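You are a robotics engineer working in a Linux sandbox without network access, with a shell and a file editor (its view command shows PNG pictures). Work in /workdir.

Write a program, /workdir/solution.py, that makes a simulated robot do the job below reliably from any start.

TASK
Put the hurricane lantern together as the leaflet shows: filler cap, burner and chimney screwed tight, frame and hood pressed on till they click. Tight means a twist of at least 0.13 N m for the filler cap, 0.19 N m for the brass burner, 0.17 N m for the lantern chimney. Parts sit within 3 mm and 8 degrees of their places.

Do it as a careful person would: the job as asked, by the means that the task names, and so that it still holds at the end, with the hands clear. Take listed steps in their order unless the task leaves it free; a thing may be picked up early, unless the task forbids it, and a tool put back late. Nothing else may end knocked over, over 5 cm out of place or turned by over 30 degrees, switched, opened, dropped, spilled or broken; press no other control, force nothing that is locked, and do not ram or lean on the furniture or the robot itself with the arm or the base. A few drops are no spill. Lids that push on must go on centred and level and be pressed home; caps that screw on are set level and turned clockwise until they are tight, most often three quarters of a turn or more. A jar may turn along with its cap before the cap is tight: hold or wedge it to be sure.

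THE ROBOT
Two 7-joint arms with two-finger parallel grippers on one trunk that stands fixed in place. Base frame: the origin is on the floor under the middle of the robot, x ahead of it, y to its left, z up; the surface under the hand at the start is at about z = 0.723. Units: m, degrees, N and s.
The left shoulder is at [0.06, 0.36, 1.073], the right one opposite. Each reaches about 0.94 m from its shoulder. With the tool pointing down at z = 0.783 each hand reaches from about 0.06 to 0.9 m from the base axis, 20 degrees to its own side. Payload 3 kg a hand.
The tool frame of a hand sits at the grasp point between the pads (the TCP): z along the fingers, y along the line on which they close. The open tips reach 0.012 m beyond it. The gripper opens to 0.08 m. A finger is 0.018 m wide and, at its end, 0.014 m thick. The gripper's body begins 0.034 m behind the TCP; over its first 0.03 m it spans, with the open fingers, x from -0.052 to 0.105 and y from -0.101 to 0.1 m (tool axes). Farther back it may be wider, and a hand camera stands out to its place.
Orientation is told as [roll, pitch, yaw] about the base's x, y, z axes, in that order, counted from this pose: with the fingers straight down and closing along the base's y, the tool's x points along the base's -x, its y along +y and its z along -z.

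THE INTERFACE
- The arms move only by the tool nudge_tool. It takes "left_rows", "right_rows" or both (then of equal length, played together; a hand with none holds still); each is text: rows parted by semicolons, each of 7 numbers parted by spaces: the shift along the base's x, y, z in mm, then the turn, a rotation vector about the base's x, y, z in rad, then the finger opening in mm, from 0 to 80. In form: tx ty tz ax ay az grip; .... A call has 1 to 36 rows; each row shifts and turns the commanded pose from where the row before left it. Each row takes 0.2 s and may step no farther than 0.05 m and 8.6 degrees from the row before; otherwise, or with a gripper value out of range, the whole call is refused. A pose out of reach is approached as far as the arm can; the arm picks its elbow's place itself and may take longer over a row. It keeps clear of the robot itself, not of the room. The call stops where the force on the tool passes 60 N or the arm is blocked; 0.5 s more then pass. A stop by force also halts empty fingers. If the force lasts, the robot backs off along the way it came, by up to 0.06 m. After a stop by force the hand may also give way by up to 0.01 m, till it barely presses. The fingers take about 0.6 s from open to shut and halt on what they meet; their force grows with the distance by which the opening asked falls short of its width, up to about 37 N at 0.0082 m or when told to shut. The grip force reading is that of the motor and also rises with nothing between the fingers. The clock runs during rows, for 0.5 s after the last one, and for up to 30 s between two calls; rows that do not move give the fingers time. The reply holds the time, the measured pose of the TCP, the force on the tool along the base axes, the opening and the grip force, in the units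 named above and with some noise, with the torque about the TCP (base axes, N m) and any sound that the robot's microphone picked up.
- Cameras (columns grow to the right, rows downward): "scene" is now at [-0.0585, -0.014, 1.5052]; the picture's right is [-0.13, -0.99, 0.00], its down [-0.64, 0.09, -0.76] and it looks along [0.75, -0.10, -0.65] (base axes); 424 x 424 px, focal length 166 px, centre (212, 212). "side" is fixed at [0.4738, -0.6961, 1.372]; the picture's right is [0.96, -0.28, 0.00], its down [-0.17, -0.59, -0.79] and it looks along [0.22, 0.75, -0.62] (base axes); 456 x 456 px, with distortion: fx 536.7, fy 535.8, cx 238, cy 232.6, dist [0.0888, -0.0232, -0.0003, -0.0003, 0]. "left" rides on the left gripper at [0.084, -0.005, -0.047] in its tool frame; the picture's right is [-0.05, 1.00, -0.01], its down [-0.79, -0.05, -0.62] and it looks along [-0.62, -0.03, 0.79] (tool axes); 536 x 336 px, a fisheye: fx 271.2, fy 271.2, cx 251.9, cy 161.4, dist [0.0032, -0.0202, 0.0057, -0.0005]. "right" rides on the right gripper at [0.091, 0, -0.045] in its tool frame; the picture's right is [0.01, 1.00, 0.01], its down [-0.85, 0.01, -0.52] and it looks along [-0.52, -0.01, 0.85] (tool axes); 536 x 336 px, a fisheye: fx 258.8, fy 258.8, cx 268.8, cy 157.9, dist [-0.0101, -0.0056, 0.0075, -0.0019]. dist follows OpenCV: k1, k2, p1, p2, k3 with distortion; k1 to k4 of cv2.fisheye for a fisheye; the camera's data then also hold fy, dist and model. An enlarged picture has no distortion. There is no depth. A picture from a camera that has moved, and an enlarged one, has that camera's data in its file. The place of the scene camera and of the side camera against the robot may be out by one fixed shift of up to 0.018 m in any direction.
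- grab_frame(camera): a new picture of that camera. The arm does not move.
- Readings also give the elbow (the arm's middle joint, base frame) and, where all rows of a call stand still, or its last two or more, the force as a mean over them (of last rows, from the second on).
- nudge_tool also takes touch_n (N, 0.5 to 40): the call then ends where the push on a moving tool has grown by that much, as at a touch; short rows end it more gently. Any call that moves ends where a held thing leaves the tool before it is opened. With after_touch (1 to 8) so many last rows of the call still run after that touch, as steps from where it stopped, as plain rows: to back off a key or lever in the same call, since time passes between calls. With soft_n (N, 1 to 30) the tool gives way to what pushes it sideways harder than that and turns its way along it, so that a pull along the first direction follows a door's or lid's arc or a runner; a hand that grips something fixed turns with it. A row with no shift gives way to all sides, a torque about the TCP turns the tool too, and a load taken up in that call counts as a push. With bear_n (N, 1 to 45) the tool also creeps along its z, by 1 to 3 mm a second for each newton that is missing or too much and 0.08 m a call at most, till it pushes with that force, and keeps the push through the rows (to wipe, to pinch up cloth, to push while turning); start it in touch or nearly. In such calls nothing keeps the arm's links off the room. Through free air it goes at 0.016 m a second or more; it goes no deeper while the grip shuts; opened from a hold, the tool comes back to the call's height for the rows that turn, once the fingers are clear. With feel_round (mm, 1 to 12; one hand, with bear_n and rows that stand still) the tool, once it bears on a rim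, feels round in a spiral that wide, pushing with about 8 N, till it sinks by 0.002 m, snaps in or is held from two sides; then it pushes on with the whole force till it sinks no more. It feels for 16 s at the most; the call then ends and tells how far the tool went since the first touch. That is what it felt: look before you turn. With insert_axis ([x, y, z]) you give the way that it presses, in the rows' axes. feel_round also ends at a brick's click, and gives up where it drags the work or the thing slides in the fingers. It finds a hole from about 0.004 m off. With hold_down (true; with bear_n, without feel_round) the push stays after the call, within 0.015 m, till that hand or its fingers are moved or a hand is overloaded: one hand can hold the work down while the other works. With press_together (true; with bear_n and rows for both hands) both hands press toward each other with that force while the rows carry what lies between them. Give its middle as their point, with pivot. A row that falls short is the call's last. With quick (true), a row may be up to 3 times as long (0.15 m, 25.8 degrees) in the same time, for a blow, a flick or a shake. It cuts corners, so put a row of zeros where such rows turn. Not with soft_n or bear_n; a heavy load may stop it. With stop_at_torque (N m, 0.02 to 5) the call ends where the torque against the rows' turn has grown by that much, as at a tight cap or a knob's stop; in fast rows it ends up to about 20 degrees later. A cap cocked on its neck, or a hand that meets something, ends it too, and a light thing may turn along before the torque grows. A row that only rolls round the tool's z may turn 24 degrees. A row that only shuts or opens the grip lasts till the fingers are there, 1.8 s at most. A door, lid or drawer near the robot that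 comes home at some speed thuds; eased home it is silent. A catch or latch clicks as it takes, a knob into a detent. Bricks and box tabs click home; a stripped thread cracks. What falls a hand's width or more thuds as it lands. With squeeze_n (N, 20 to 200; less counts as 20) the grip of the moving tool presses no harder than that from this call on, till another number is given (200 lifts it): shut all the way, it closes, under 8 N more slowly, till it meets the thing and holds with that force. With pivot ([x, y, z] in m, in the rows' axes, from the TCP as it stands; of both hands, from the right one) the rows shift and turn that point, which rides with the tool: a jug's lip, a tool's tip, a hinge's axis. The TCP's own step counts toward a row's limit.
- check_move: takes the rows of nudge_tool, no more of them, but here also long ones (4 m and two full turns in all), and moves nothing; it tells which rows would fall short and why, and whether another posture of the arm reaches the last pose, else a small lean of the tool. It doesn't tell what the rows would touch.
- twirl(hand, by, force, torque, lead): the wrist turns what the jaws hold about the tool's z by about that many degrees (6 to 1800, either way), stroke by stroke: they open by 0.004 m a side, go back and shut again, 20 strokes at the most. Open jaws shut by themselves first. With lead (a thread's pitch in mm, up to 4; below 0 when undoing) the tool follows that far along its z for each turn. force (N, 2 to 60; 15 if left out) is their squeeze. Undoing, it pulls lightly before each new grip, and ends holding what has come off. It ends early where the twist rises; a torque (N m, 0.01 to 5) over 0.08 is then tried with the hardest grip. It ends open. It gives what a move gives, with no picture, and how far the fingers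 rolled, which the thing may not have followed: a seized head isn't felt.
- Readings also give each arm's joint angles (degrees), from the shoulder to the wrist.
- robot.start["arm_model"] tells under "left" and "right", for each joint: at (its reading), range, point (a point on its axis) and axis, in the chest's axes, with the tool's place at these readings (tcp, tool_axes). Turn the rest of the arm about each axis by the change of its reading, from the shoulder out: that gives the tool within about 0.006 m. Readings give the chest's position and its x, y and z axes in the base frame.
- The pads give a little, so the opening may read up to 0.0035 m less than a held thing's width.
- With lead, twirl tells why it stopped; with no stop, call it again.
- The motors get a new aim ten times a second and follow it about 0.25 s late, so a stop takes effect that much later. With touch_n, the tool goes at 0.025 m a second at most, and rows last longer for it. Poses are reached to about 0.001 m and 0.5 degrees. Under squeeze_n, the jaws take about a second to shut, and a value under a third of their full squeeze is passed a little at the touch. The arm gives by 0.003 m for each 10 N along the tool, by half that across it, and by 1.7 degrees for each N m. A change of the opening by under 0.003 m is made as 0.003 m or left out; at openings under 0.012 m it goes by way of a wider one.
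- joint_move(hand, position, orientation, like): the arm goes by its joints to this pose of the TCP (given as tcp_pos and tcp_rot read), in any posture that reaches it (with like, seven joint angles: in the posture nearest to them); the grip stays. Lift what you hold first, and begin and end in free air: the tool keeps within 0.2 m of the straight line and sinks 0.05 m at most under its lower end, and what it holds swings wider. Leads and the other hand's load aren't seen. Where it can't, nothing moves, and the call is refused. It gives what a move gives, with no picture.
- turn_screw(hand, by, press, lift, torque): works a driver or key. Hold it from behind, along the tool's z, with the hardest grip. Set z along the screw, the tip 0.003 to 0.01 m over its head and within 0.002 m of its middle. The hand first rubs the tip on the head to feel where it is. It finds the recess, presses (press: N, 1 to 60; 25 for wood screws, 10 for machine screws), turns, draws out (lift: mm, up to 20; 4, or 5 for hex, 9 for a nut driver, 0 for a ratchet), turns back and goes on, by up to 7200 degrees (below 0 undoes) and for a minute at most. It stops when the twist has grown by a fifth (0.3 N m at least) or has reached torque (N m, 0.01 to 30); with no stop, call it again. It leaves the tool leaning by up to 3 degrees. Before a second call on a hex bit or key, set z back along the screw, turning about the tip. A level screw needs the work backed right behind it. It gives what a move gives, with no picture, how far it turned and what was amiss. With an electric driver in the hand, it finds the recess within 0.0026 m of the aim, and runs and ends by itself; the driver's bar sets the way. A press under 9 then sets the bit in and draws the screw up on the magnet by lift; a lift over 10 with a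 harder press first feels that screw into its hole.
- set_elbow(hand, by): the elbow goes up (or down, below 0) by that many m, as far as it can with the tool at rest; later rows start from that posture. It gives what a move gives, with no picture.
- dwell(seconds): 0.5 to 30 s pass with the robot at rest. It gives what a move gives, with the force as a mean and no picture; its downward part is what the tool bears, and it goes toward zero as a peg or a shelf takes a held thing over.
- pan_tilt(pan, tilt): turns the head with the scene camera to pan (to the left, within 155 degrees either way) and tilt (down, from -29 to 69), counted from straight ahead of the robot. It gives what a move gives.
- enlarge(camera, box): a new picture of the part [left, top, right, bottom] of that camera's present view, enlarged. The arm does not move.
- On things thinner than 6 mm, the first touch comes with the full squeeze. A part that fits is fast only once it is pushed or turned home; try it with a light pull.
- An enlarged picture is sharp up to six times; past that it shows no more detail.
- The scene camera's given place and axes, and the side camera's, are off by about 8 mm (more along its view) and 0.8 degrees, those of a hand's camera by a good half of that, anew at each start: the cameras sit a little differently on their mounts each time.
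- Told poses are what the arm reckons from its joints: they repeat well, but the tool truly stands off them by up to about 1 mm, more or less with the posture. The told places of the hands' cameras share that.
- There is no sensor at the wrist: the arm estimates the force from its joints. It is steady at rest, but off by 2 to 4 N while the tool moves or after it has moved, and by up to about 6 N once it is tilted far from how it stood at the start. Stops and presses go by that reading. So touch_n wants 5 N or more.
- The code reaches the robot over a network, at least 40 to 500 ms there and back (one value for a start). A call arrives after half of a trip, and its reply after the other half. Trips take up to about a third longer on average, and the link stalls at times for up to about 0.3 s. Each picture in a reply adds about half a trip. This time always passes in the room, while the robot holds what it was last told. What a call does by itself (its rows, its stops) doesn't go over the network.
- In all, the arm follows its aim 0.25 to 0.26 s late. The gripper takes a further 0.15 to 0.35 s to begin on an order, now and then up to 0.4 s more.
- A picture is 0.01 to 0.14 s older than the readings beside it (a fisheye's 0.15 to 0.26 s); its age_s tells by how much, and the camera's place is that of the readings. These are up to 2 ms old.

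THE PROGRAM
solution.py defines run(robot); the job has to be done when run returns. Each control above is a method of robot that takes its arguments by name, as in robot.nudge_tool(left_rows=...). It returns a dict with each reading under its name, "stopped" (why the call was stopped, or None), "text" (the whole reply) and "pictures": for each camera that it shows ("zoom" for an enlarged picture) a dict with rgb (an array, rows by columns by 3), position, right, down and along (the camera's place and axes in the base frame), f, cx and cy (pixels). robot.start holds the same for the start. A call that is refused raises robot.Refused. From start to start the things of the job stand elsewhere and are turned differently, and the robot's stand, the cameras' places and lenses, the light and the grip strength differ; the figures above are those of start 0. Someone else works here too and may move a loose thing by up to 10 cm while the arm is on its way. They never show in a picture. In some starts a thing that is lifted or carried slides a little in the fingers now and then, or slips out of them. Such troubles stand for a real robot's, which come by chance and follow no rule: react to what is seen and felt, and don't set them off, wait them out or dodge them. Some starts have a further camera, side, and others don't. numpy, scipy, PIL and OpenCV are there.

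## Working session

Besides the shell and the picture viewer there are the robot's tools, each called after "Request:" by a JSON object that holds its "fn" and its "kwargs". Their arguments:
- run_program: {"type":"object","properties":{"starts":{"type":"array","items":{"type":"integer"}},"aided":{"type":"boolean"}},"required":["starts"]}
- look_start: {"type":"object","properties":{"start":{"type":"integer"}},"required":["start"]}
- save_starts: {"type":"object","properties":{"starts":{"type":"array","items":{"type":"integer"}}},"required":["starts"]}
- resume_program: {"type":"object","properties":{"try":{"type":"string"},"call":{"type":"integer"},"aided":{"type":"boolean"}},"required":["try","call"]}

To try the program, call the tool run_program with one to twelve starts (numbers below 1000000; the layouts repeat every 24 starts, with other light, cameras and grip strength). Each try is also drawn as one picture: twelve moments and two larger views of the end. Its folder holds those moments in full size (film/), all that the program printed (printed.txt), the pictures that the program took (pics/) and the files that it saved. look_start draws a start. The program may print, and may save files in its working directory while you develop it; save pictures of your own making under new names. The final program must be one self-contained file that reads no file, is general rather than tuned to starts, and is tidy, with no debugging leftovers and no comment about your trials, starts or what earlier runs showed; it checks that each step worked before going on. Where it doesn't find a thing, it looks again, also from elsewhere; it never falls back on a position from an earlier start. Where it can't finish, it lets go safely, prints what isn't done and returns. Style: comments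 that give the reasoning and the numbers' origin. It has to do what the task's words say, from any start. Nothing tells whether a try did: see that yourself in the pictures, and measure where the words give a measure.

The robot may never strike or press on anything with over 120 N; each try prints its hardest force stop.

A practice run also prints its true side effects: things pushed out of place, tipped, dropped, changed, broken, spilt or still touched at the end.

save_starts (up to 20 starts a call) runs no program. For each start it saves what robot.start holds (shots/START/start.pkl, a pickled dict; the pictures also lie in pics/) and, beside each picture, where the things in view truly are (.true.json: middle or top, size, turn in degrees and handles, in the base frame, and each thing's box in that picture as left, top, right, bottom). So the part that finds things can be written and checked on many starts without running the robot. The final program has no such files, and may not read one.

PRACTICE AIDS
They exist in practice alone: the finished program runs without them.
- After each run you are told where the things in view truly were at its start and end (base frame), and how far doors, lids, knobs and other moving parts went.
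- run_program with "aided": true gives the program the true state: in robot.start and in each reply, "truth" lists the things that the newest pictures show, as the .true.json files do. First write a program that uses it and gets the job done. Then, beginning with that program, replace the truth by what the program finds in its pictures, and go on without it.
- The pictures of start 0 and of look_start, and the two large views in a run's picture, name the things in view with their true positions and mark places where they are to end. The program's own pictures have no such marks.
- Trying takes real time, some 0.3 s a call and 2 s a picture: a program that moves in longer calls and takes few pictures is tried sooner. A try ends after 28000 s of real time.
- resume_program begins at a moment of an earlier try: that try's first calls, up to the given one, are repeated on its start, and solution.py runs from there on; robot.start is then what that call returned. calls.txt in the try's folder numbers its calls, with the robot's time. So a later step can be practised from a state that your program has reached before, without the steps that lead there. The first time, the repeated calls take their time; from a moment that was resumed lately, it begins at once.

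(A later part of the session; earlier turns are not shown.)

Request:
{"fn": "run_program", "kwargs": {"starts": [127,128,129,130,131,132,133,134,135,136]}}

```text
start 127: the program ran to its end; ended at 1647 s after 708 calls; force stops 0; side effects: none; picture: runs/048_start127/film.png
truly, at the start (base frame, m): lantern tank middle [0.808, 0.106, 0.757], turned -28.0 degrees; wick holder middle [0.773, 0.38, 0.76], turned -134.0 degrees; burner cone middle [0.691, 0.036, 0.758], turned 153.0 degrees; globe plate middle [0.842, 0.358, 0.749], turned -73.0 degrees; glass globe middle [0.825, -0.028, 0.77], turned -127.0 degrees; wire guard middle [0.881, -0.15, 0.757], turned -79.0 degrees; filler cap middle [0.762, 0.234, 0.74], turned -32.0 degrees; brass burner middle [0.673, 0.246, 0.748], turned -122.0 degrees; lantern frame middle [0.681, -0.141, 0.749], turned 80.0 degrees; lantern chimney middle [0.818, 0.254, 0.749], turned 48.0 degrees; lantern hood middle [0.608, 0.043, 0.74], turned 161.0 degrees; yellow baby t-shirt middle [0.832, -0.393, 0.762], its own corners (two of the hem, then the upper outer ends) [[0.798, -0.413, 0.737], [0.782, -0.35, 0.731], [0.79, -0.334, 0.731], [0.898, -0.442, 0.731]], the middle of its top edge [0.82, -0.357, 0.764], 21% lying open; pink washing basket middle [0.826, -0.388, 0.757], turned -89.0 degrees
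truly, at the end (base frame, m): lantern tank middle [0.706, 0.136, 0.757], turned -96.0 degrees; wick holder middle [0.707, 0.136, 0.787], turned -150.0 degrees; burner cone middle [0.705, 0.136, 0.791], turned -177.0 degrees; globe plate middle [0.705, 0.136, 0.796], turned -109.0 degrees; glass globe middle [0.706, 0.136, 0.832], turned -131.0 degrees; wire guard middle [0.705, 0.136, 0.819], turned -73.0 degrees; filler cap middle [0.664, 0.14, 0.774], turned -69.0 degrees; brass burner middle [0.706, 0.136, 0.782], turned -172.0 degrees; lantern frame middle [0.706, 0.136, 0.826], turned 84.0 degrees; lantern chimney middle [0.706, 0.136, 0.895], turned -164.0 degrees; lantern hood middle [0.706, 0.136, 0.919], turned 125.0 degrees
guard: stopped in row 7 (right hand): the held thing left the tool; the commanded pose is now the measured one
The lantern is together.

start 128: the program ran to its end; ended at 825 s after 441 calls; force stops 0; side effects: hl burner on the floor; picture: runs/048_start128/film.png
truly, at the start (base frame, m): lantern tank middle [0.785, 0.065, 0.745], turned -98.0 degrees; wick holder middle [0.722, 0.436, 0.748], turned 42.0 degrees; burner cone middle [0.753, -0.04, 0.746], turned 141.0 degrees; globe plate middle [0.829, 0.359, 0.737], turned -120.0 degrees; glass globe middle [0.705, -0.198, 0.758], turned -87.0 degrees; wire guard middle [0.859, -0.189, 0.745], turned 152.0 degrees; filler cap middle [0.718, 0.278, 0.728], turned -151.0 degrees; brass burner middle [0.574, 0.077, 0.73], turned 46.0 degrees; lantern frame middle [0.613, -0.119, 0.737], turned 92.0 degrees; lantern chimney middle [0.847, 0.19, 0.737], turned 136.0 degrees; lantern hood middle [0.668, 0.222, 0.736], turned -68.0 degrees; grey felt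 board middle [0.753, 0.087, 0.737], turned -96.0 degrees
truly, at the end (base frame, m): lantern tank middle [0.691, 0.096, 0.745], turned -84.0 degrees; wick holder middle [0.722, 0.436, 0.748], turned 42.0 degrees; burner cone middle [0.754, -0.04, 0.746], turned 141.0 degrees; globe plate middle [0.829, 0.359, 0.737], turned -120.0 degrees; glass globe middle [0.705, -0.198, 0.758], turned -87.0 degrees; wire guard middle [0.86, -0.189, 0.745], turned 152.0 degrees; filler cap middle [0.648, 0.091, 0.762], turned -131.0 degrees; brass burner middle [0.886, 0.665, 0.011], turned 25.0 degrees; lantern frame middle [0.613, -0.119, 0.737], turned 92.0 degrees; lantern chimney middle [0.847, 0.19, 0.737], turned 136.0 degrees; lantern hood middle [0.668, 0.222, 0.736], turned -68.0 degrees; yellow baby t-shirt middle [0.737, -0.389, 0.75], its own corners (two of the hem, then the upper outer ends) [[0.701, -0.405, 0.725], [0.692, -0.34, 0.72], [0.701, -0.325, 0.719], [0.797, -0.444, 0.719]], the middle of its top edge [0.729, -0.352, 0.752], 21% lying open; pink washing basket middle [0.732, -0.383, 0.746], turned -96.0 degrees
burner: stopped in row 5 (left hand): the held thing left the tool; the commanded pose is now the measured one
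burner: it is not where it was seen
burner: it is nowhere to be seen
burner: it is not where it was seen
burner: it is nowhere to be seen
burner: it is nowhere to be seen
Not put on: burner, wick, cone, plate, globe, guard, frame, chimney, hood

start 129: the program ran to its end; ended at 1340 s after 640 calls; force stops 0; side effects: none; picture: runs/048_start129/film.png
truly, at the start (base frame, m): lantern tank middle [0.785, -0.01, 0.746], turned -84.0 degrees; wick holder middle [0.765, 0.099, 0.749], turned 95.0 degrees; burner cone middle [0.872, 0.13, 0.747], turned 174.0 degrees; globe plate middle [0.829, 0.255, 0.739], turned 72.0 degrees; glass globe middle [0.809, -0.172, 0.759], turned 102.0 degrees; wire guard middle [0.783, -0.29, 0.747], turned 82.0 degrees; filler cap middle [0.637, -0.006, 0.73], turned 124.0 degrees; brass burner middle [0.568, -0.038, 0.732], turned -61.0 degrees; lantern frame middle [0.6, -0.236, 0.739], turned -127.0 degrees; lantern chimney middle [0.633, -0.086, 0.739], turned -57.0 degrees; lantern hood middle [0.566, 0.14, 0.731], turned -24.0 degrees; teal pile middle [0.81, 0.453, 0.767], turned -96.0 degrees; yellow baby t-shirt middle [0.72, -0.486, 0.753], its own corners (two of the hem, then the upper outer ends) [[0.685, -0.502, 0.728], [0.676, -0.437, 0.722], [0.685, -0.422, 0.722], [0.78, -0.543, 0.722]], the middle of its top edge [0.713, -0.449, 0.755], 21% lying open; folded baby t-shirt middle [0.817, 0.451, 0.747], turned -95.0 degrees; pink washing basket middle [0.715, -0.48, 0.745], turned -96.0 degrees; grey felt board middle [0.752, 0.003, 0.739], turned -97.0 degrees
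truly, at the end (base frame, m): lantern tank middle [0.703, 0.062, 0.746], turned -90.0 degrees; wick holder middle [0.703, 0.061, 0.775], turned 68.0 degrees; burner cone middle [0.702, 0.062, 0.779], turned 148.0 degrees; globe plate middle [0.702, 0.061, 0.783], turned 29.0 degrees; glass globe middle [0.702, 0.061, 0.817], turned 120.0 degrees; wire guard middle [0.702, 0.061, 0.805], turned 102.0 degrees; filler cap middle [0.663, 0.062, 0.762], turned 124.0 degrees; brass burner middle [0.703, 0.062, 0.77], turned 65.0 degrees; lantern frame middle [0.703, 0.062, 0.812], turned 90.0 degrees; lantern chimney middle [0.703, 0.062, 0.877], turned 6.0 degrees; lantern hood middle [0.703, 0.062, 0.899], turned -24.0 degrees; yellow baby t-shirt middle [0.72, -0.486, 0.753], its own corners (two of the hem, then the upper outer ends) [[0.685, -0.502, 0.728], [0.676, -0.437, 0.722], [0.685, -0.422, 0.722], [0.78, -0.543, 0.722]], the middle of its top edge [0.713, -0.449, 0.755], 21% lying open; pink washing basket middle [0.715, -0.48, 0.745], turned -96.0 degrees; teal pile middle [0.81, 0.453, 0.767], turned -96.0 degrees
The lantern is together.

start 130: the program ran to its end; ended at 1607 s after 896 calls; force stops 0; side effects: none; picture: runs/048_start130/film.png
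truly, at the start (base frame, m): lantern tank middle [0.8, -0.063, 0.757], turned 83.0 degrees; wick holder middle [0.911, 0.175, 0.753], turned -96.0 degrees; burner cone middle [0.746, 0.217, 0.758], turned 18.0 degrees; globe plate middle [0.813, 0.178, 0.749], turned -113.0 degrees; glass globe middle [0.816, -0.188, 0.769], turned -177.0 degrees; wire guard middle [0.793, -0.327, 0.757], turned 61.0 degrees; filler cap middle [0.694, -0.087, 0.741], turned -143.0 degrees; brass burner middle [0.58, -0.069, 0.742], turned 99.0 degrees; lantern frame middle [0.666, -0.348, 0.753], turned -58.0 degrees; lantern chimney middle [0.686, -0.159, 0.75], turned 21.0 degrees; lantern hood middle [0.59, 0.05, 0.741], turned -163.0 degrees; grey felt board middle [0.757, -0.08, 0.749], turned -92.0 degrees; teal pile middle [0.797, 0.387, 0.778], turned -92.0 degrees
truly, at the end (base frame, m): lantern tank middle [0.734, 0.043, 0.757], turned -91.0 degrees; wick holder middle [0.734, 0.043, 0.786], turned -127.0 degrees; burner cone middle [0.734, 0.043, 0.789], turned 34.0 degrees; globe plate middle [0.734, 0.043, 0.794], turned -147.0 degrees; glass globe middle [0.734, 0.043, 0.828], turned -160.0 degrees; wire guard middle [0.734, 0.043, 0.815], turned 78.0 degrees; filler cap middle [0.694, 0.044, 0.773], turned 166.0 degrees; brass burner middle [0.734, 0.043, 0.78], turned 88.0 degrees; lantern frame middle [0.734, 0.043, 0.822], turned 89.0 degrees; lantern chimney middle [0.734, 0.043, 0.887], turned 128.0 degrees; lantern hood middle [0.734, 0.043, 0.91], turned -164.0 degrees; teal pile middle [0.797, 0.387, 0.778], turned -92.0 degrees; yellow baby t-shirt middle [0.769, -0.556, 0.764], its own corners (two of the hem, then the upper outer ends) [[0.734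, -0.575, 0.738], [0.721, -0.511, 0.733], [0.73, -0.495, 0.732], [0.832, -0.609, 0.732]], the middle of its top edge [0.759, -0.52, 0.765], 21% lying open; pink washing basket middle [0.763, -0.551, 0.756], turned -92.0 degrees; folded baby t-shirt middle [0.804, 0.385, 0.757], turned -92.0 degrees; folded baby t-shirt middle [0.8, 0.387, 0.737], turned -93.0 degrees
tank: stopped in row 30 (right hand): the held thing left the tool; the commanded pose is now the measured one
guard: it has been moved
frame: it does not go in
The lantern is together.

start 131: the program ran to its end; ended at 1306 s after 700 calls; force stops 0; side effects: none; picture: runs/048_start131/film.png
truly, at the start (base frame, m): lantern tank middle [0.812, 0.168, 0.745], turned -115.0 degrees; wick holder middle [0.563, 0.438, 0.742], turned 54.0 degrees; burner cone middle [0.707, 0.353, 0.746], turned -19.0 degrees; globe plate middle [0.761, 0.449, 0.738], turned -10.0 degrees; glass globe middle [0.644, 0.083, 0.758], turned -93.0 degrees; wire guard middle [0.84, -0.066, 0.746], turned 158.0 degrees; filler cap middle [0.561, 0.377, 0.723], turned 139.0 degrees; brass burner middle [0.551, 0.099, 0.731], turned -169.0 degrees; lantern frame middle [0.684, -0.104, 0.741], turned 71.0 degrees; lantern chimney middle [0.667, 0.018, 0.738], turned 80.0 degrees; lantern hood middle [0.625, 0.261, 0.736], turned -148.0 degrees; teal pile middle [0.726, 0.656, 0.766], turned -87.0 degrees; grey felt board middle [0.728, 0.187, 0.738], turned -87.0 degrees; folded baby t-shirt middle [0.733, 0.655, 0.746], turned -86.0 degrees; yellow baby t-shirt middle [0.782, -0.286, 0.752], its own corners (two of the hem, then the upper outer ends) [[0.75, -0.308, 0.727], [0.731, -0.245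, 0.721], [0.738, -0.228, 0.721], [0.85, -0.332, 0.721]], the middle of its top edge [0.769, -0.251, 0.753], 21% lying open; pink washing basket middle [0.777, -0.281, 0.745], turned -87.0 degrees
truly, at the end (base frame, m): lantern tank middle [0.73, 0.164, 0.745], turned -85.0 degrees; wick holder middle [0.731, 0.165, 0.774], turned -2.0 degrees; burner cone middle [0.73, 0.164, 0.778], turned -57.0 degrees; globe plate middle [0.731, 0.164, 0.782], turned -86.0 degrees; glass globe middle [0.731, 0.164, 0.816], turned -95.0 degrees; wire guard middle [0.731, 0.164, 0.804], turned -151.0 degrees; filler cap middle [0.69, 0.161, 0.761], turned 109.0 degrees; brass burner middle [0.73, 0.164, 0.769], turned -45.0 degrees; lantern frame middle [0.73, 0.164, 0.811], turned 95.0 degrees; lantern chimney middle [0.73, 0.164, 0.876], turned -49.0 degrees; lantern hood middle [0.73, 0.164, 0.898], turned -144.0 degrees; teal pile middle [0.726, 0.656, 0.766], turned -87.0 degrees; yellow baby t-shirt middle [0.782, -0.286, 0.752], its own corners (two of the hem, then the upper outer ends) [[0.75, -0.308, 0.727], [0.731, -0.245, 0.721], [0.738, -0.228, 0.721], [0.85, -0.332, 0.721]], the middle of its top edge [0.769, -0.251, 0.753], 21% lying open
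plate: stopped in row 6 (left hand): the held thing left the tool; the commanded pose is now the measured one
The lantern is together.

start 132: the program ran to its end; ended at 1393 s after 733 calls; force stops 0; side effects: none; picture: runs/048_start132/film.png
truly, at the start (base frame, m): lantern tank middle [0.796, 0.241, 0.753], turned -39.0 degrees; wick holder middle [0.675, 0.435, 0.755], turned -44.0 degrees; burner cone middle [0.706, 0.061, 0.754], turned -52.0 degrees; globe plate middle [0.767, 0.48, 0.745], turned 173.0 degrees; glass globe middle [0.849, 0.109, 0.766], turned -33.0 degrees; wire guard middle [0.862, -0.041, 0.753], turned 123.0 degrees; filler cap middle [0.563, 0.297, 0.729], turned 142.0 degrees; brass burner middle [0.601, 0.367, 0.744], turned -116.0 degrees; lantern frame middle [0.699, -0.05, 0.748], turned 147.0 degrees; lantern chimney middle [0.722, 0.386, 0.745], turned -4.0 degrees; lantern hood middle [0.624, 0.216, 0.743], turned 165.0 degrees; yellow baby t-shirt middle [0.827, -0.269, 0.758], its own corners (two of the hem, then the upper outer ends) [[0.795, -0.292, 0.732], [0.774, -0.231, 0.727], [0.779, -0.214, 0.726], [0.897, -0.312, 0.727]], the middle of its top edge [0.812, -0.235, 0.759], 21% lying open; pink washing basket middle [0.821, -0.265, 0.752], turned -84.0 degrees
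truly, at the end (base frame, m): lantern tank middle [0.728, 0.169, 0.752], turned -78.0 degrees; wick holder middle [0.727, 0.169, 0.783], turned -75.0 degrees; burner cone middle [0.728, 0.169, 0.787], turned -152.0 degrees; globe plate middle [0.727, 0.169, 0.792], turned 137.0 degrees; glass globe middle [0.727, 0.169, 0.828], turned -50.0 degrees; wire guard middle [0.727, 0.169, 0.815], turned 120.0 degrees; filler cap middle [0.686, 0.16, 0.769], turned 178.0 degrees; brass burner middle [0.728, 0.169, 0.778], turned 48.0 degrees; lantern frame middle [0.728, 0.169, 0.822], turned 102.0 degrees; lantern chimney middle [0.728, 0.169, 0.891], turned 154.0 degrees; lantern hood middle [0.728, 0.169, 0.915], turned 147.0 degrees; teal pile middle [0.721, 0.669, 0.772], turned -84.0 degrees
cone: it is not where it was seen
The lantern is together.

start 133: the program ran to its end; ended at 1353 s after 655 calls; force stops 0; side effects: none; picture: runs/048_start133/film.png
truly, at the start (base frame, m): lantern tank middle [0.836, 0.153, 0.749], turned 177.0 degrees; wick holder middle [0.766, 0.45, 0.738], turned 163.0 degrees; burner cone middle [0.595, 0.369, 0.75], turned 157.0 degrees; globe plate middle [0.784, 0.36, 0.742], turned -96.0 degrees; glass globe middle [0.888, -0.061, 0.763], turned -84.0 degrees; wire guard middle [0.84, -0.207, 0.75], turned -45.0 degrees; filler cap middle [0.62, 0.214, 0.733], turned -63.0 degrees; brass burner middle [0.682, 0.246, 0.741], turned -48.0 degrees; lantern frame middle [0.722, -0.159, 0.747], turned 90.0 degrees; lantern chimney middle [0.662, -0.018, 0.742], turned 5.0 degrees; lantern hood middle [0.664, 0.109, 0.74], turned -140.0 degrees; yellow baby t-shirt middle [0.845, -0.39, 0.755],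 its own corners (two of the hem, then the upper outer ends) [[0.813, -0.413, 0.729], [0.791, -0.351, 0.724], [0.797, -0.335, 0.723], [0.915, -0.432, 0.724]], the middle of its top edge [0.829, -0.355, 0.756], 21% lying open; teal pile middle [0.737, 0.548, 0.768], turned -84.0 degrees; pink washing basket middle [0.838, -0.385, 0.749], turned -84.0 degrees; folded baby t-shirt middle [0.744, 0.547, 0.748], turned -83.0 degrees; folded baby t-shirt middle [0.739, 0.548, 0.728], turned -85.0 degrees
truly, at the end (base frame, m): lantern tank middle [0.753, 0.183, 0.749], turned -98.0 degrees; wick holder middle [0.753, 0.184, 0.78], turned -10.0 degrees; burner cone middle [0.753, 0.184, 0.784], turned 75.0 degrees; globe plate middle [0.753, 0.184, 0.789], turned -119.0 degrees; glass globe middle [0.753, 0.184, 0.825], turned -62.0 degrees; wire guard middle [0.753, 0.184, 0.812], turned -17.0 degrees; filler cap middle [0.711, 0.189, 0.766], turned -115.0 degrees; brass burner middle [0.753, 0.183, 0.775], turned -37.0 degrees; lantern frame middle [0.753, 0.183, 0.819], turned 82.0 degrees; lantern chimney middle [0.753, 0.183, 0.888], turned 179.0 degrees; lantern hood middle [0.753, 0.183, 0.912], turned -134.0 degrees; teal pile middle [0.737, 0.55, 0.768], turned -84.0 degrees; folded baby t-shirt middle [0.744, 0.547, 0.748], turned -83.0 degrees; folded baby t-shirt middle [0.74, 0.549, 0.728], turned -84.0 degrees
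frame: stopped in row 7 (right hand): the held thing left the tool; the commanded pose is now the measured one
The lantern is together.

start 134: the program ran to its end; ended at 1362 s after 747 calls; force stops 0; side effects: none; picture: runs/048_start134/film.png
truly, at the start (base frame, m): lantern tank middle [0.786, 0.086, 0.745], turned 155.0 degrees; wick holder middle [0.828, 0.436, 0.748], turned 113.0 degrees; burner cone middle [0.786, 0.202, 0.746], turned 133.0 degrees; globe plate middle [0.822, 0.384, 0.737], turned -12.0 degrees; glass globe middle [0.83, -0.048, 0.758], turned 166.0 degrees; wire guard middle [0.799, -0.194, 0.745], turned 138.0 degrees; filler cap middle [0.637, 0.296, 0.728], turned 87.0 degrees; brass burner middle [0.583, 0.082, 0.73], turned -166.0 degrees; lantern frame middle [0.67, -0.178, 0.741], turned -10.0 degrees; lantern chimney middle [0.668, 0.027, 0.738], turned 29.0 degrees; lantern hood middle [0.606, 0.204, 0.733], turned 32.0 degrees; yellow baby t-shirt middle [0.77, -0.366, 0.75], its own corners (two of the hem, then the upper outer ends) [[0.735, -0.385, 0.725], [0.723, -0.321, 0.72], [0.731, -0.305, 0.719], [0.833, -0.419, 0.719]], the middle of its top edge [0.76, -0.33, 0.752], 21% lying open; pink washing basket middle [0.764, -0.361, 0.746], turned -93.0 degrees; grey felt board middle [0.76, 0.11, 0.737], turned -93.0 degrees
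truly, at the end (base frame, m): lantern tank middle [0.757, 0.095, 0.745], turned -118.0 degrees; wick holder middle [0.758, 0.095, 0.776], turned 90.0 degrees; burner cone middle [0.757, 0.095, 0.779], turned 122.0 degrees; globe plate middle [0.758, 0.094, 0.784], turned -48.0 degrees; glass globe middle [0.758, 0.094, 0.82], turned 172.0 degrees; wire guard middle [0.757, 0.094, 0.808], turned 160.0 degrees; filler cap middle [0.72, 0.115, 0.762], turned 146.0 degrees; brass burner middle [0.757, 0.095, 0.77], turned -50.0 degrees; lantern frame middle [0.757, 0.095, 0.815], turned 62.0 degrees; lantern chimney middle [0.757, 0.095, 0.884], turned 161.0 degrees; lantern hood middle [0.757, 0.095, 0.908], turned 21.0 degrees; yellow baby t-shirt middle [0.77, -0.366, 0.75], its own corners (two of the hem, then the upper outer ends) [[0.735, -0.385, 0.725], [0.723, -0.321, 0.72], [0.731, -0.305, 0.719], [0.833, -0.419, 0.719]], the middle of its top edge [0.76, -0.33, 0.752], 21% lying open; pink washing basket middle [0.764, -0.361, 0.746], turned -93.0 degrees
cap: it has been moved
guard: stopped in row 5 (right hand): the held thing left the tool; the commanded pose is now the measured one
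The lantern is together.

start 135: the program ran to its end; ended at 1665 s after 873 calls; force stops 0; side effects: none; picture: runs/048_start135/film.png
truly, at the start (base frame, m): lantern tank middle [0.765, 0.197, 0.743], turned -6.0 degrees; wick holder middle [0.779, 0.343, 0.746], turned -51.0 degrees; burner cone middle [0.688, 0.016, 0.744], turned -63.0 degrees; globe plate middle [0.813, 0.408, 0.735], turned -59.0 degrees; glass globe middle [0.873, 0.022, 0.756], turned -40.0 degrees; wire guard middle [0.828, -0.113, 0.743], turned 109.0 degrees; filler cap middle [0.646, 0.345, 0.726], turned 106.0 degrees; brass burner middle [0.584, 0.113, 0.728], turned 122.0 degrees; lantern frame middle [0.677, -0.103, 0.737], turned 88.0 degrees; lantern chimney middle [0.891, 0.274, 0.735], turned -22.0 degrees; lantern hood middle [0.739, 0.305, 0.734], turned 39.0 degrees
truly, at the end (base frame, m): lantern tank middle [0.693, 0.121, 0.743], turned -86.0 degrees; wick holder middle [0.693, 0.121, 0.772], turned -69.0 degrees; burner cone middle [0.693, 0.121, 0.776], turned -39.0 degrees; globe plate middle [0.694, 0.121, 0.781], turned -82.0 degrees; glass globe middle [0.694, 0.121, 0.816], turned -7.0 degrees; wire guard middle [0.694, 0.121, 0.803], turned 96.0 degrees; filler cap middle [0.652, 0.118, 0.759], turned 5.0 degrees; brass burner middle [0.693, 0.121, 0.767], turned 23.0 degrees; lantern frame middle [0.693, 0.121, 0.81], turned 94.0 degrees; lantern chimney middle [0.693, 0.121, 0.877], turned 80.0 degrees; lantern hood middle [0.693, 0.121, 0.9], turned 14.0 degrees
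wick: stopped in row 11 (left hand): the held thing left the tool; the commanded pose is now the measured one
frame: stopped in row 11 (right hand): the held thing left the tool; the commanded pose is now the measured one
hood: stopped in row 8 (left hand): the held thing left the tool; the commanded pose is now the measured one
The lantern is together.

start 136: the program ran to its end; ended at 1396 s after 673 calls; force stops 0; side effects: none; picture: runs/048_start136/film.png
truly, at the start (base frame, m): lantern tank middle [0.779, 0.106, 0.742], turned -18.0 degrees; wick holder middle [0.822, 0.456, 0.745], turned 159.0 degrees; burner cone middle [0.636, 0.014, 0.743], turned 125.0 degrees; globe plate middle [0.76, 0.401, 0.734], turned -3.0 degrees; glass globe middle [0.816, -0.013, 0.755], turned -170.0 degrees; wire guard middle [0.854, -0.136, 0.742], turned -129.0 degrees; filler cap middle [0.584, 0.267, 0.725], turned -37.0 degrees; brass burner middle [0.684, 0.259, 0.733], turned 133.0 degrees; lantern frame middle [0.689, -0.155, 0.736], turned 61.0 degrees; lantern chimney middle [0.855, 0.235, 0.734], turned 165.0 degrees; lantern hood middle [0.595, 0.174, 0.732], turned -105.0 degrees; grey felt board middle [0.743, 0.117, 0.734], turned -83.0 degrees; yellow baby t-shirt middle [0.828, -0.351, 0.746], its own corners (two of the hem, then the upper outer ends) [[0.797, -0.375, 0.721], [0.775, -0.314, 0.716], [0.78, -0.297, 0.715], [0.899, -0.393, 0.715]], the middle of its top edge [0.813, -0.317, 0.748], 21% lying open; pink washing basket middle [0.822, -0.347, 0.739], turned -83.0 degrees; teal pile middle [0.711, 0.585, 0.76], turned -83.0 degrees
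truly, at the end (base frame, m): lantern tank middle [0.717, 0.095, 0.742], turned -99.0 degrees; wick holder middle [0.718, 0.095, 0.773], turned 108.0 degrees; burner cone middle [0.718, 0.095, 0.777], turned 90.0 degrees; globe plate middle [0.718, 0.095, 0.782], turned -37.0 degrees; glass globe middle [0.718, 0.095, 0.818], turned 152.0 degrees; wire guard middle [0.719, 0.095, 0.805], turned -164.0 degrees; filler cap middle [0.675, 0.102, 0.759], turned -101.0 degrees; brass burner middle [0.717, 0.095, 0.767], turned 152.0 degrees; lantern frame middle [0.717, 0.095, 0.812], turned 81.0 degrees; lantern chimney middle [0.717, 0.095, 0.882], turned 148.0 degrees; lantern hood middle [0.717, 0.095, 0.906], turned -118.0 degrees; teal pile middle [0.711, 0.585, 0.76], turned -83.0 degrees; folded baby t-shirt middle [0.718, 0.584, 0.74], turned -83.0 degrees; folded baby t-shirt middle [0.713, 0.585, 0.72], turned -84.0 degrees
The lantern is together.
```

View /workdir/runs/048_start128/film.png

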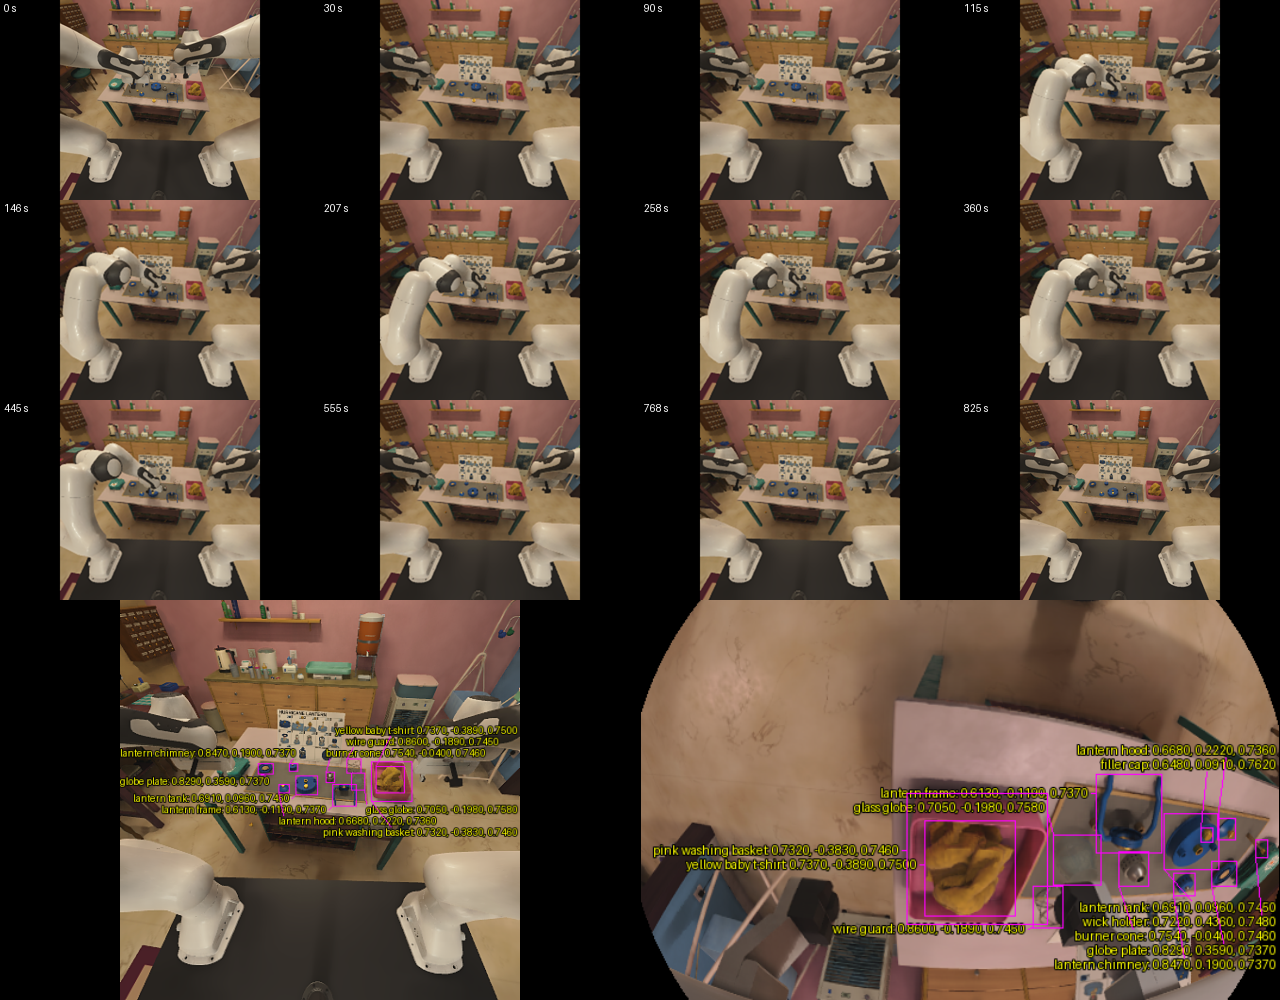

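```bash
cd /workdir; ls runs/048_start128 runs/048_start128/film; ls runs/048_start128/pics | wc -l; cut -c1-200 runs/048_start128/calls.txt | sed -n 130,290p
```

```text
runs/048_start128:
calls.txt
film
film.png
pics
printed.txt
solution.py

runs/048_start128/film:
00_0s.png
01_30s.png
02_90s.png
03_115s.png
04_146s.png
05_207s.png
06_258s.png
07_360s.png
08_445s.png
09_555s.png
10_768s.png
11_825s.png
376
130 240.8 s nudge_tool
131 241.9 s nudge_tool
132 243.6 s nudge_tool
133 245.2 s nudge_tool
134 247.2 s nudge_tool
135 249.3 s nudge_tool
136 249.4 s enlarge
137 251.5 s nudge_tool
138 253.1 s nudge_tool
139 255.0 s nudge_tool
140 256.4 s nudge_tool
141 258.4 s nudge_tool
142 260.3 s nudge_tool
143 260.4 s enlarge
144 262.7 s nudge_tool
145 264.2 s nudge_tool
146 267.0 s nudge_tool
147 268.1 s nudge_tool
148 269.9 s nudge_tool
149 269.9 s enlarge
150 272.2 s nudge_tool
151 273.8 s nudge_tool
152 276.1 s nudge_tool
153 280.1 s nudge_tool
154 282.3 s nudge_tool
155 282.3 s enlarge
156 285.5 s nudge_tool
157 287.0 s nudge_tool
158 289.4 s nudge_tool
159 292.5 s nudge_tool
160 294.7 s nudge_tool
161 294.8 s enlarge
162 297.8 s nudge_tool
163 299.4 s nudge_tool
164 301.7 s nudge_tool
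165 303.9 s nudge_tool
166 303.9 s enlarge
167 306.2 s nudge_tool
168 307.7 s nudge_tool
169 310.1 s nudge_tool
170 312.3 s nudge_tool
171 312.3 s enlarge
172 314.7 s nudge_tool
173 316.2 s nudge_tool
174 317.4 s nudge_tool
175 319.3 s nudge_tool
176 322.8 s nudge_tool
177 324.6 s nudge_tool
178 324.6 s enlarge
179 327.6 s nudge_tool
180 329.2 s nudge_tool
181 330.8 s nudge_tool
182 332.4 s nudge_tool
183 334.6 s nudge_tool
184 336.7 s nudge_tool
185 336.8 s enlarge
186 339.0 s nudge_tool
187 340.6 s nudge_tool
188 344.1 s nudge_tool
189 345.1 s nudge_tool
190 346.8 s nudge_tool
191 346.9 s enlarge
192 349.2 s nudge_tool
193 350.8 s nudge_tool
194 352.6 s nudge_tool
195 354.1 s nudge_tool
196 355.2 s nudge_tool
197 356.8 s nudge_tool
198 360.0 s nudge_tool
199 362.1 s nudge_tool
200 362.2 s enlarge
201 364.2 s nudge_tool
202 368.9 s nudge_tool
203 368.9 s enlarge
204 372.1 s nudge_tool
205 372.1 s enlarge
206 376.2 s nudge_tool
207 377.3 s nudge_tool
208 380.1 s nudge_tool
209 381.7 s nudge_tool
210 385.0 s nudge_tool
211 387.2 s nudge_tool
212 387.2 s enlarge
213 389.3 s nudge_tool
214 393.8 s nudge_tool
215 393.8 s enlarge
216 396.9 s nudge_tool
217 397.0 s enlarge
218 401.1 s nudge_tool
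219 402.2 s nudge_tool
220 402.3 s enlarge
221 403.6 s nudge_tool
222 405.7 s nudge_tool
223 406.9 s nudge_tool
224 408.2 s nudge_tool
225 408.3 s enlarge
226 410.3 s nudge_tool
227 411.5 s nudge_tool
228 413.3 s nudge_tool
229 415.0 s nudge_tool
230 417.0 s nudge_tool
231 419.4 s nudge_tool
232 419.5 s enlarge
233 422.6 s nudge_tool
234 422.7 s enlarge
235 427.3 s nudge_tool
236 427.4 s enlarge
237 430.5 s nudge_tool
238 430.5 s enlarge
239 433.5 s nudge_tool
240 434.7 s nudge_tool
241 434.8 s enlarge
242 436.1 s nudge_tool
243 438.2 s nudge_tool
244 439.4 s nudge_tool
245 441.1 s nudge_tool
246 441.2 s enlarge
247 442.9 s nudge_tool
248 445.0 s nudge_tool
249 447.1 s nudge_tool
250 451.9 s nudge_tool
251 454.9 s nudge_tool
252 455.0 s enlarge
253 455.1 s enlarge
254 455.2 s enlarge
255 455.3 s enlarge
256 458.6 s nudge_tool
257 458.6 s enlarge
258 458.8 s enlarge
259 458.9 s enlarge
260 459.0 s enlarge
261 463.0 s nudge_tool
262 466.6 s nudge_tool
263 466.6 s enlarge
264 466.7 s enlarge
265 466.8 s enlarge
266 466.9 s enlarge
267 470.0 s nudge_tool
268 470.1 s enlarge
269 470.1 s enlarge
270 470.3 s enlarge
271 470.4 s enlarge
272 481.5 s nudge_tool
273 481.6 s enlarge
274 484.7 s nudge_tool
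275 484.8 s enlarge
276 492.2 s nudge_tool
277 492.3 s enlarge
278 495.4 s nudge_tool
279 495.5 s enlarge
280 499.6 s nudge_tool
281 501.7 s nudge_tool
282 505.3 s nudge_tool
283 508.9 s nudge_tool
284 509.0 s enlarge
285 509.2 s enlarge
286 509.3 s enlarge
287 509.4 s enlarge
288 512.6 s nudge_tool
289 512.7 s enlarge
290 512.8 s enlarge
```

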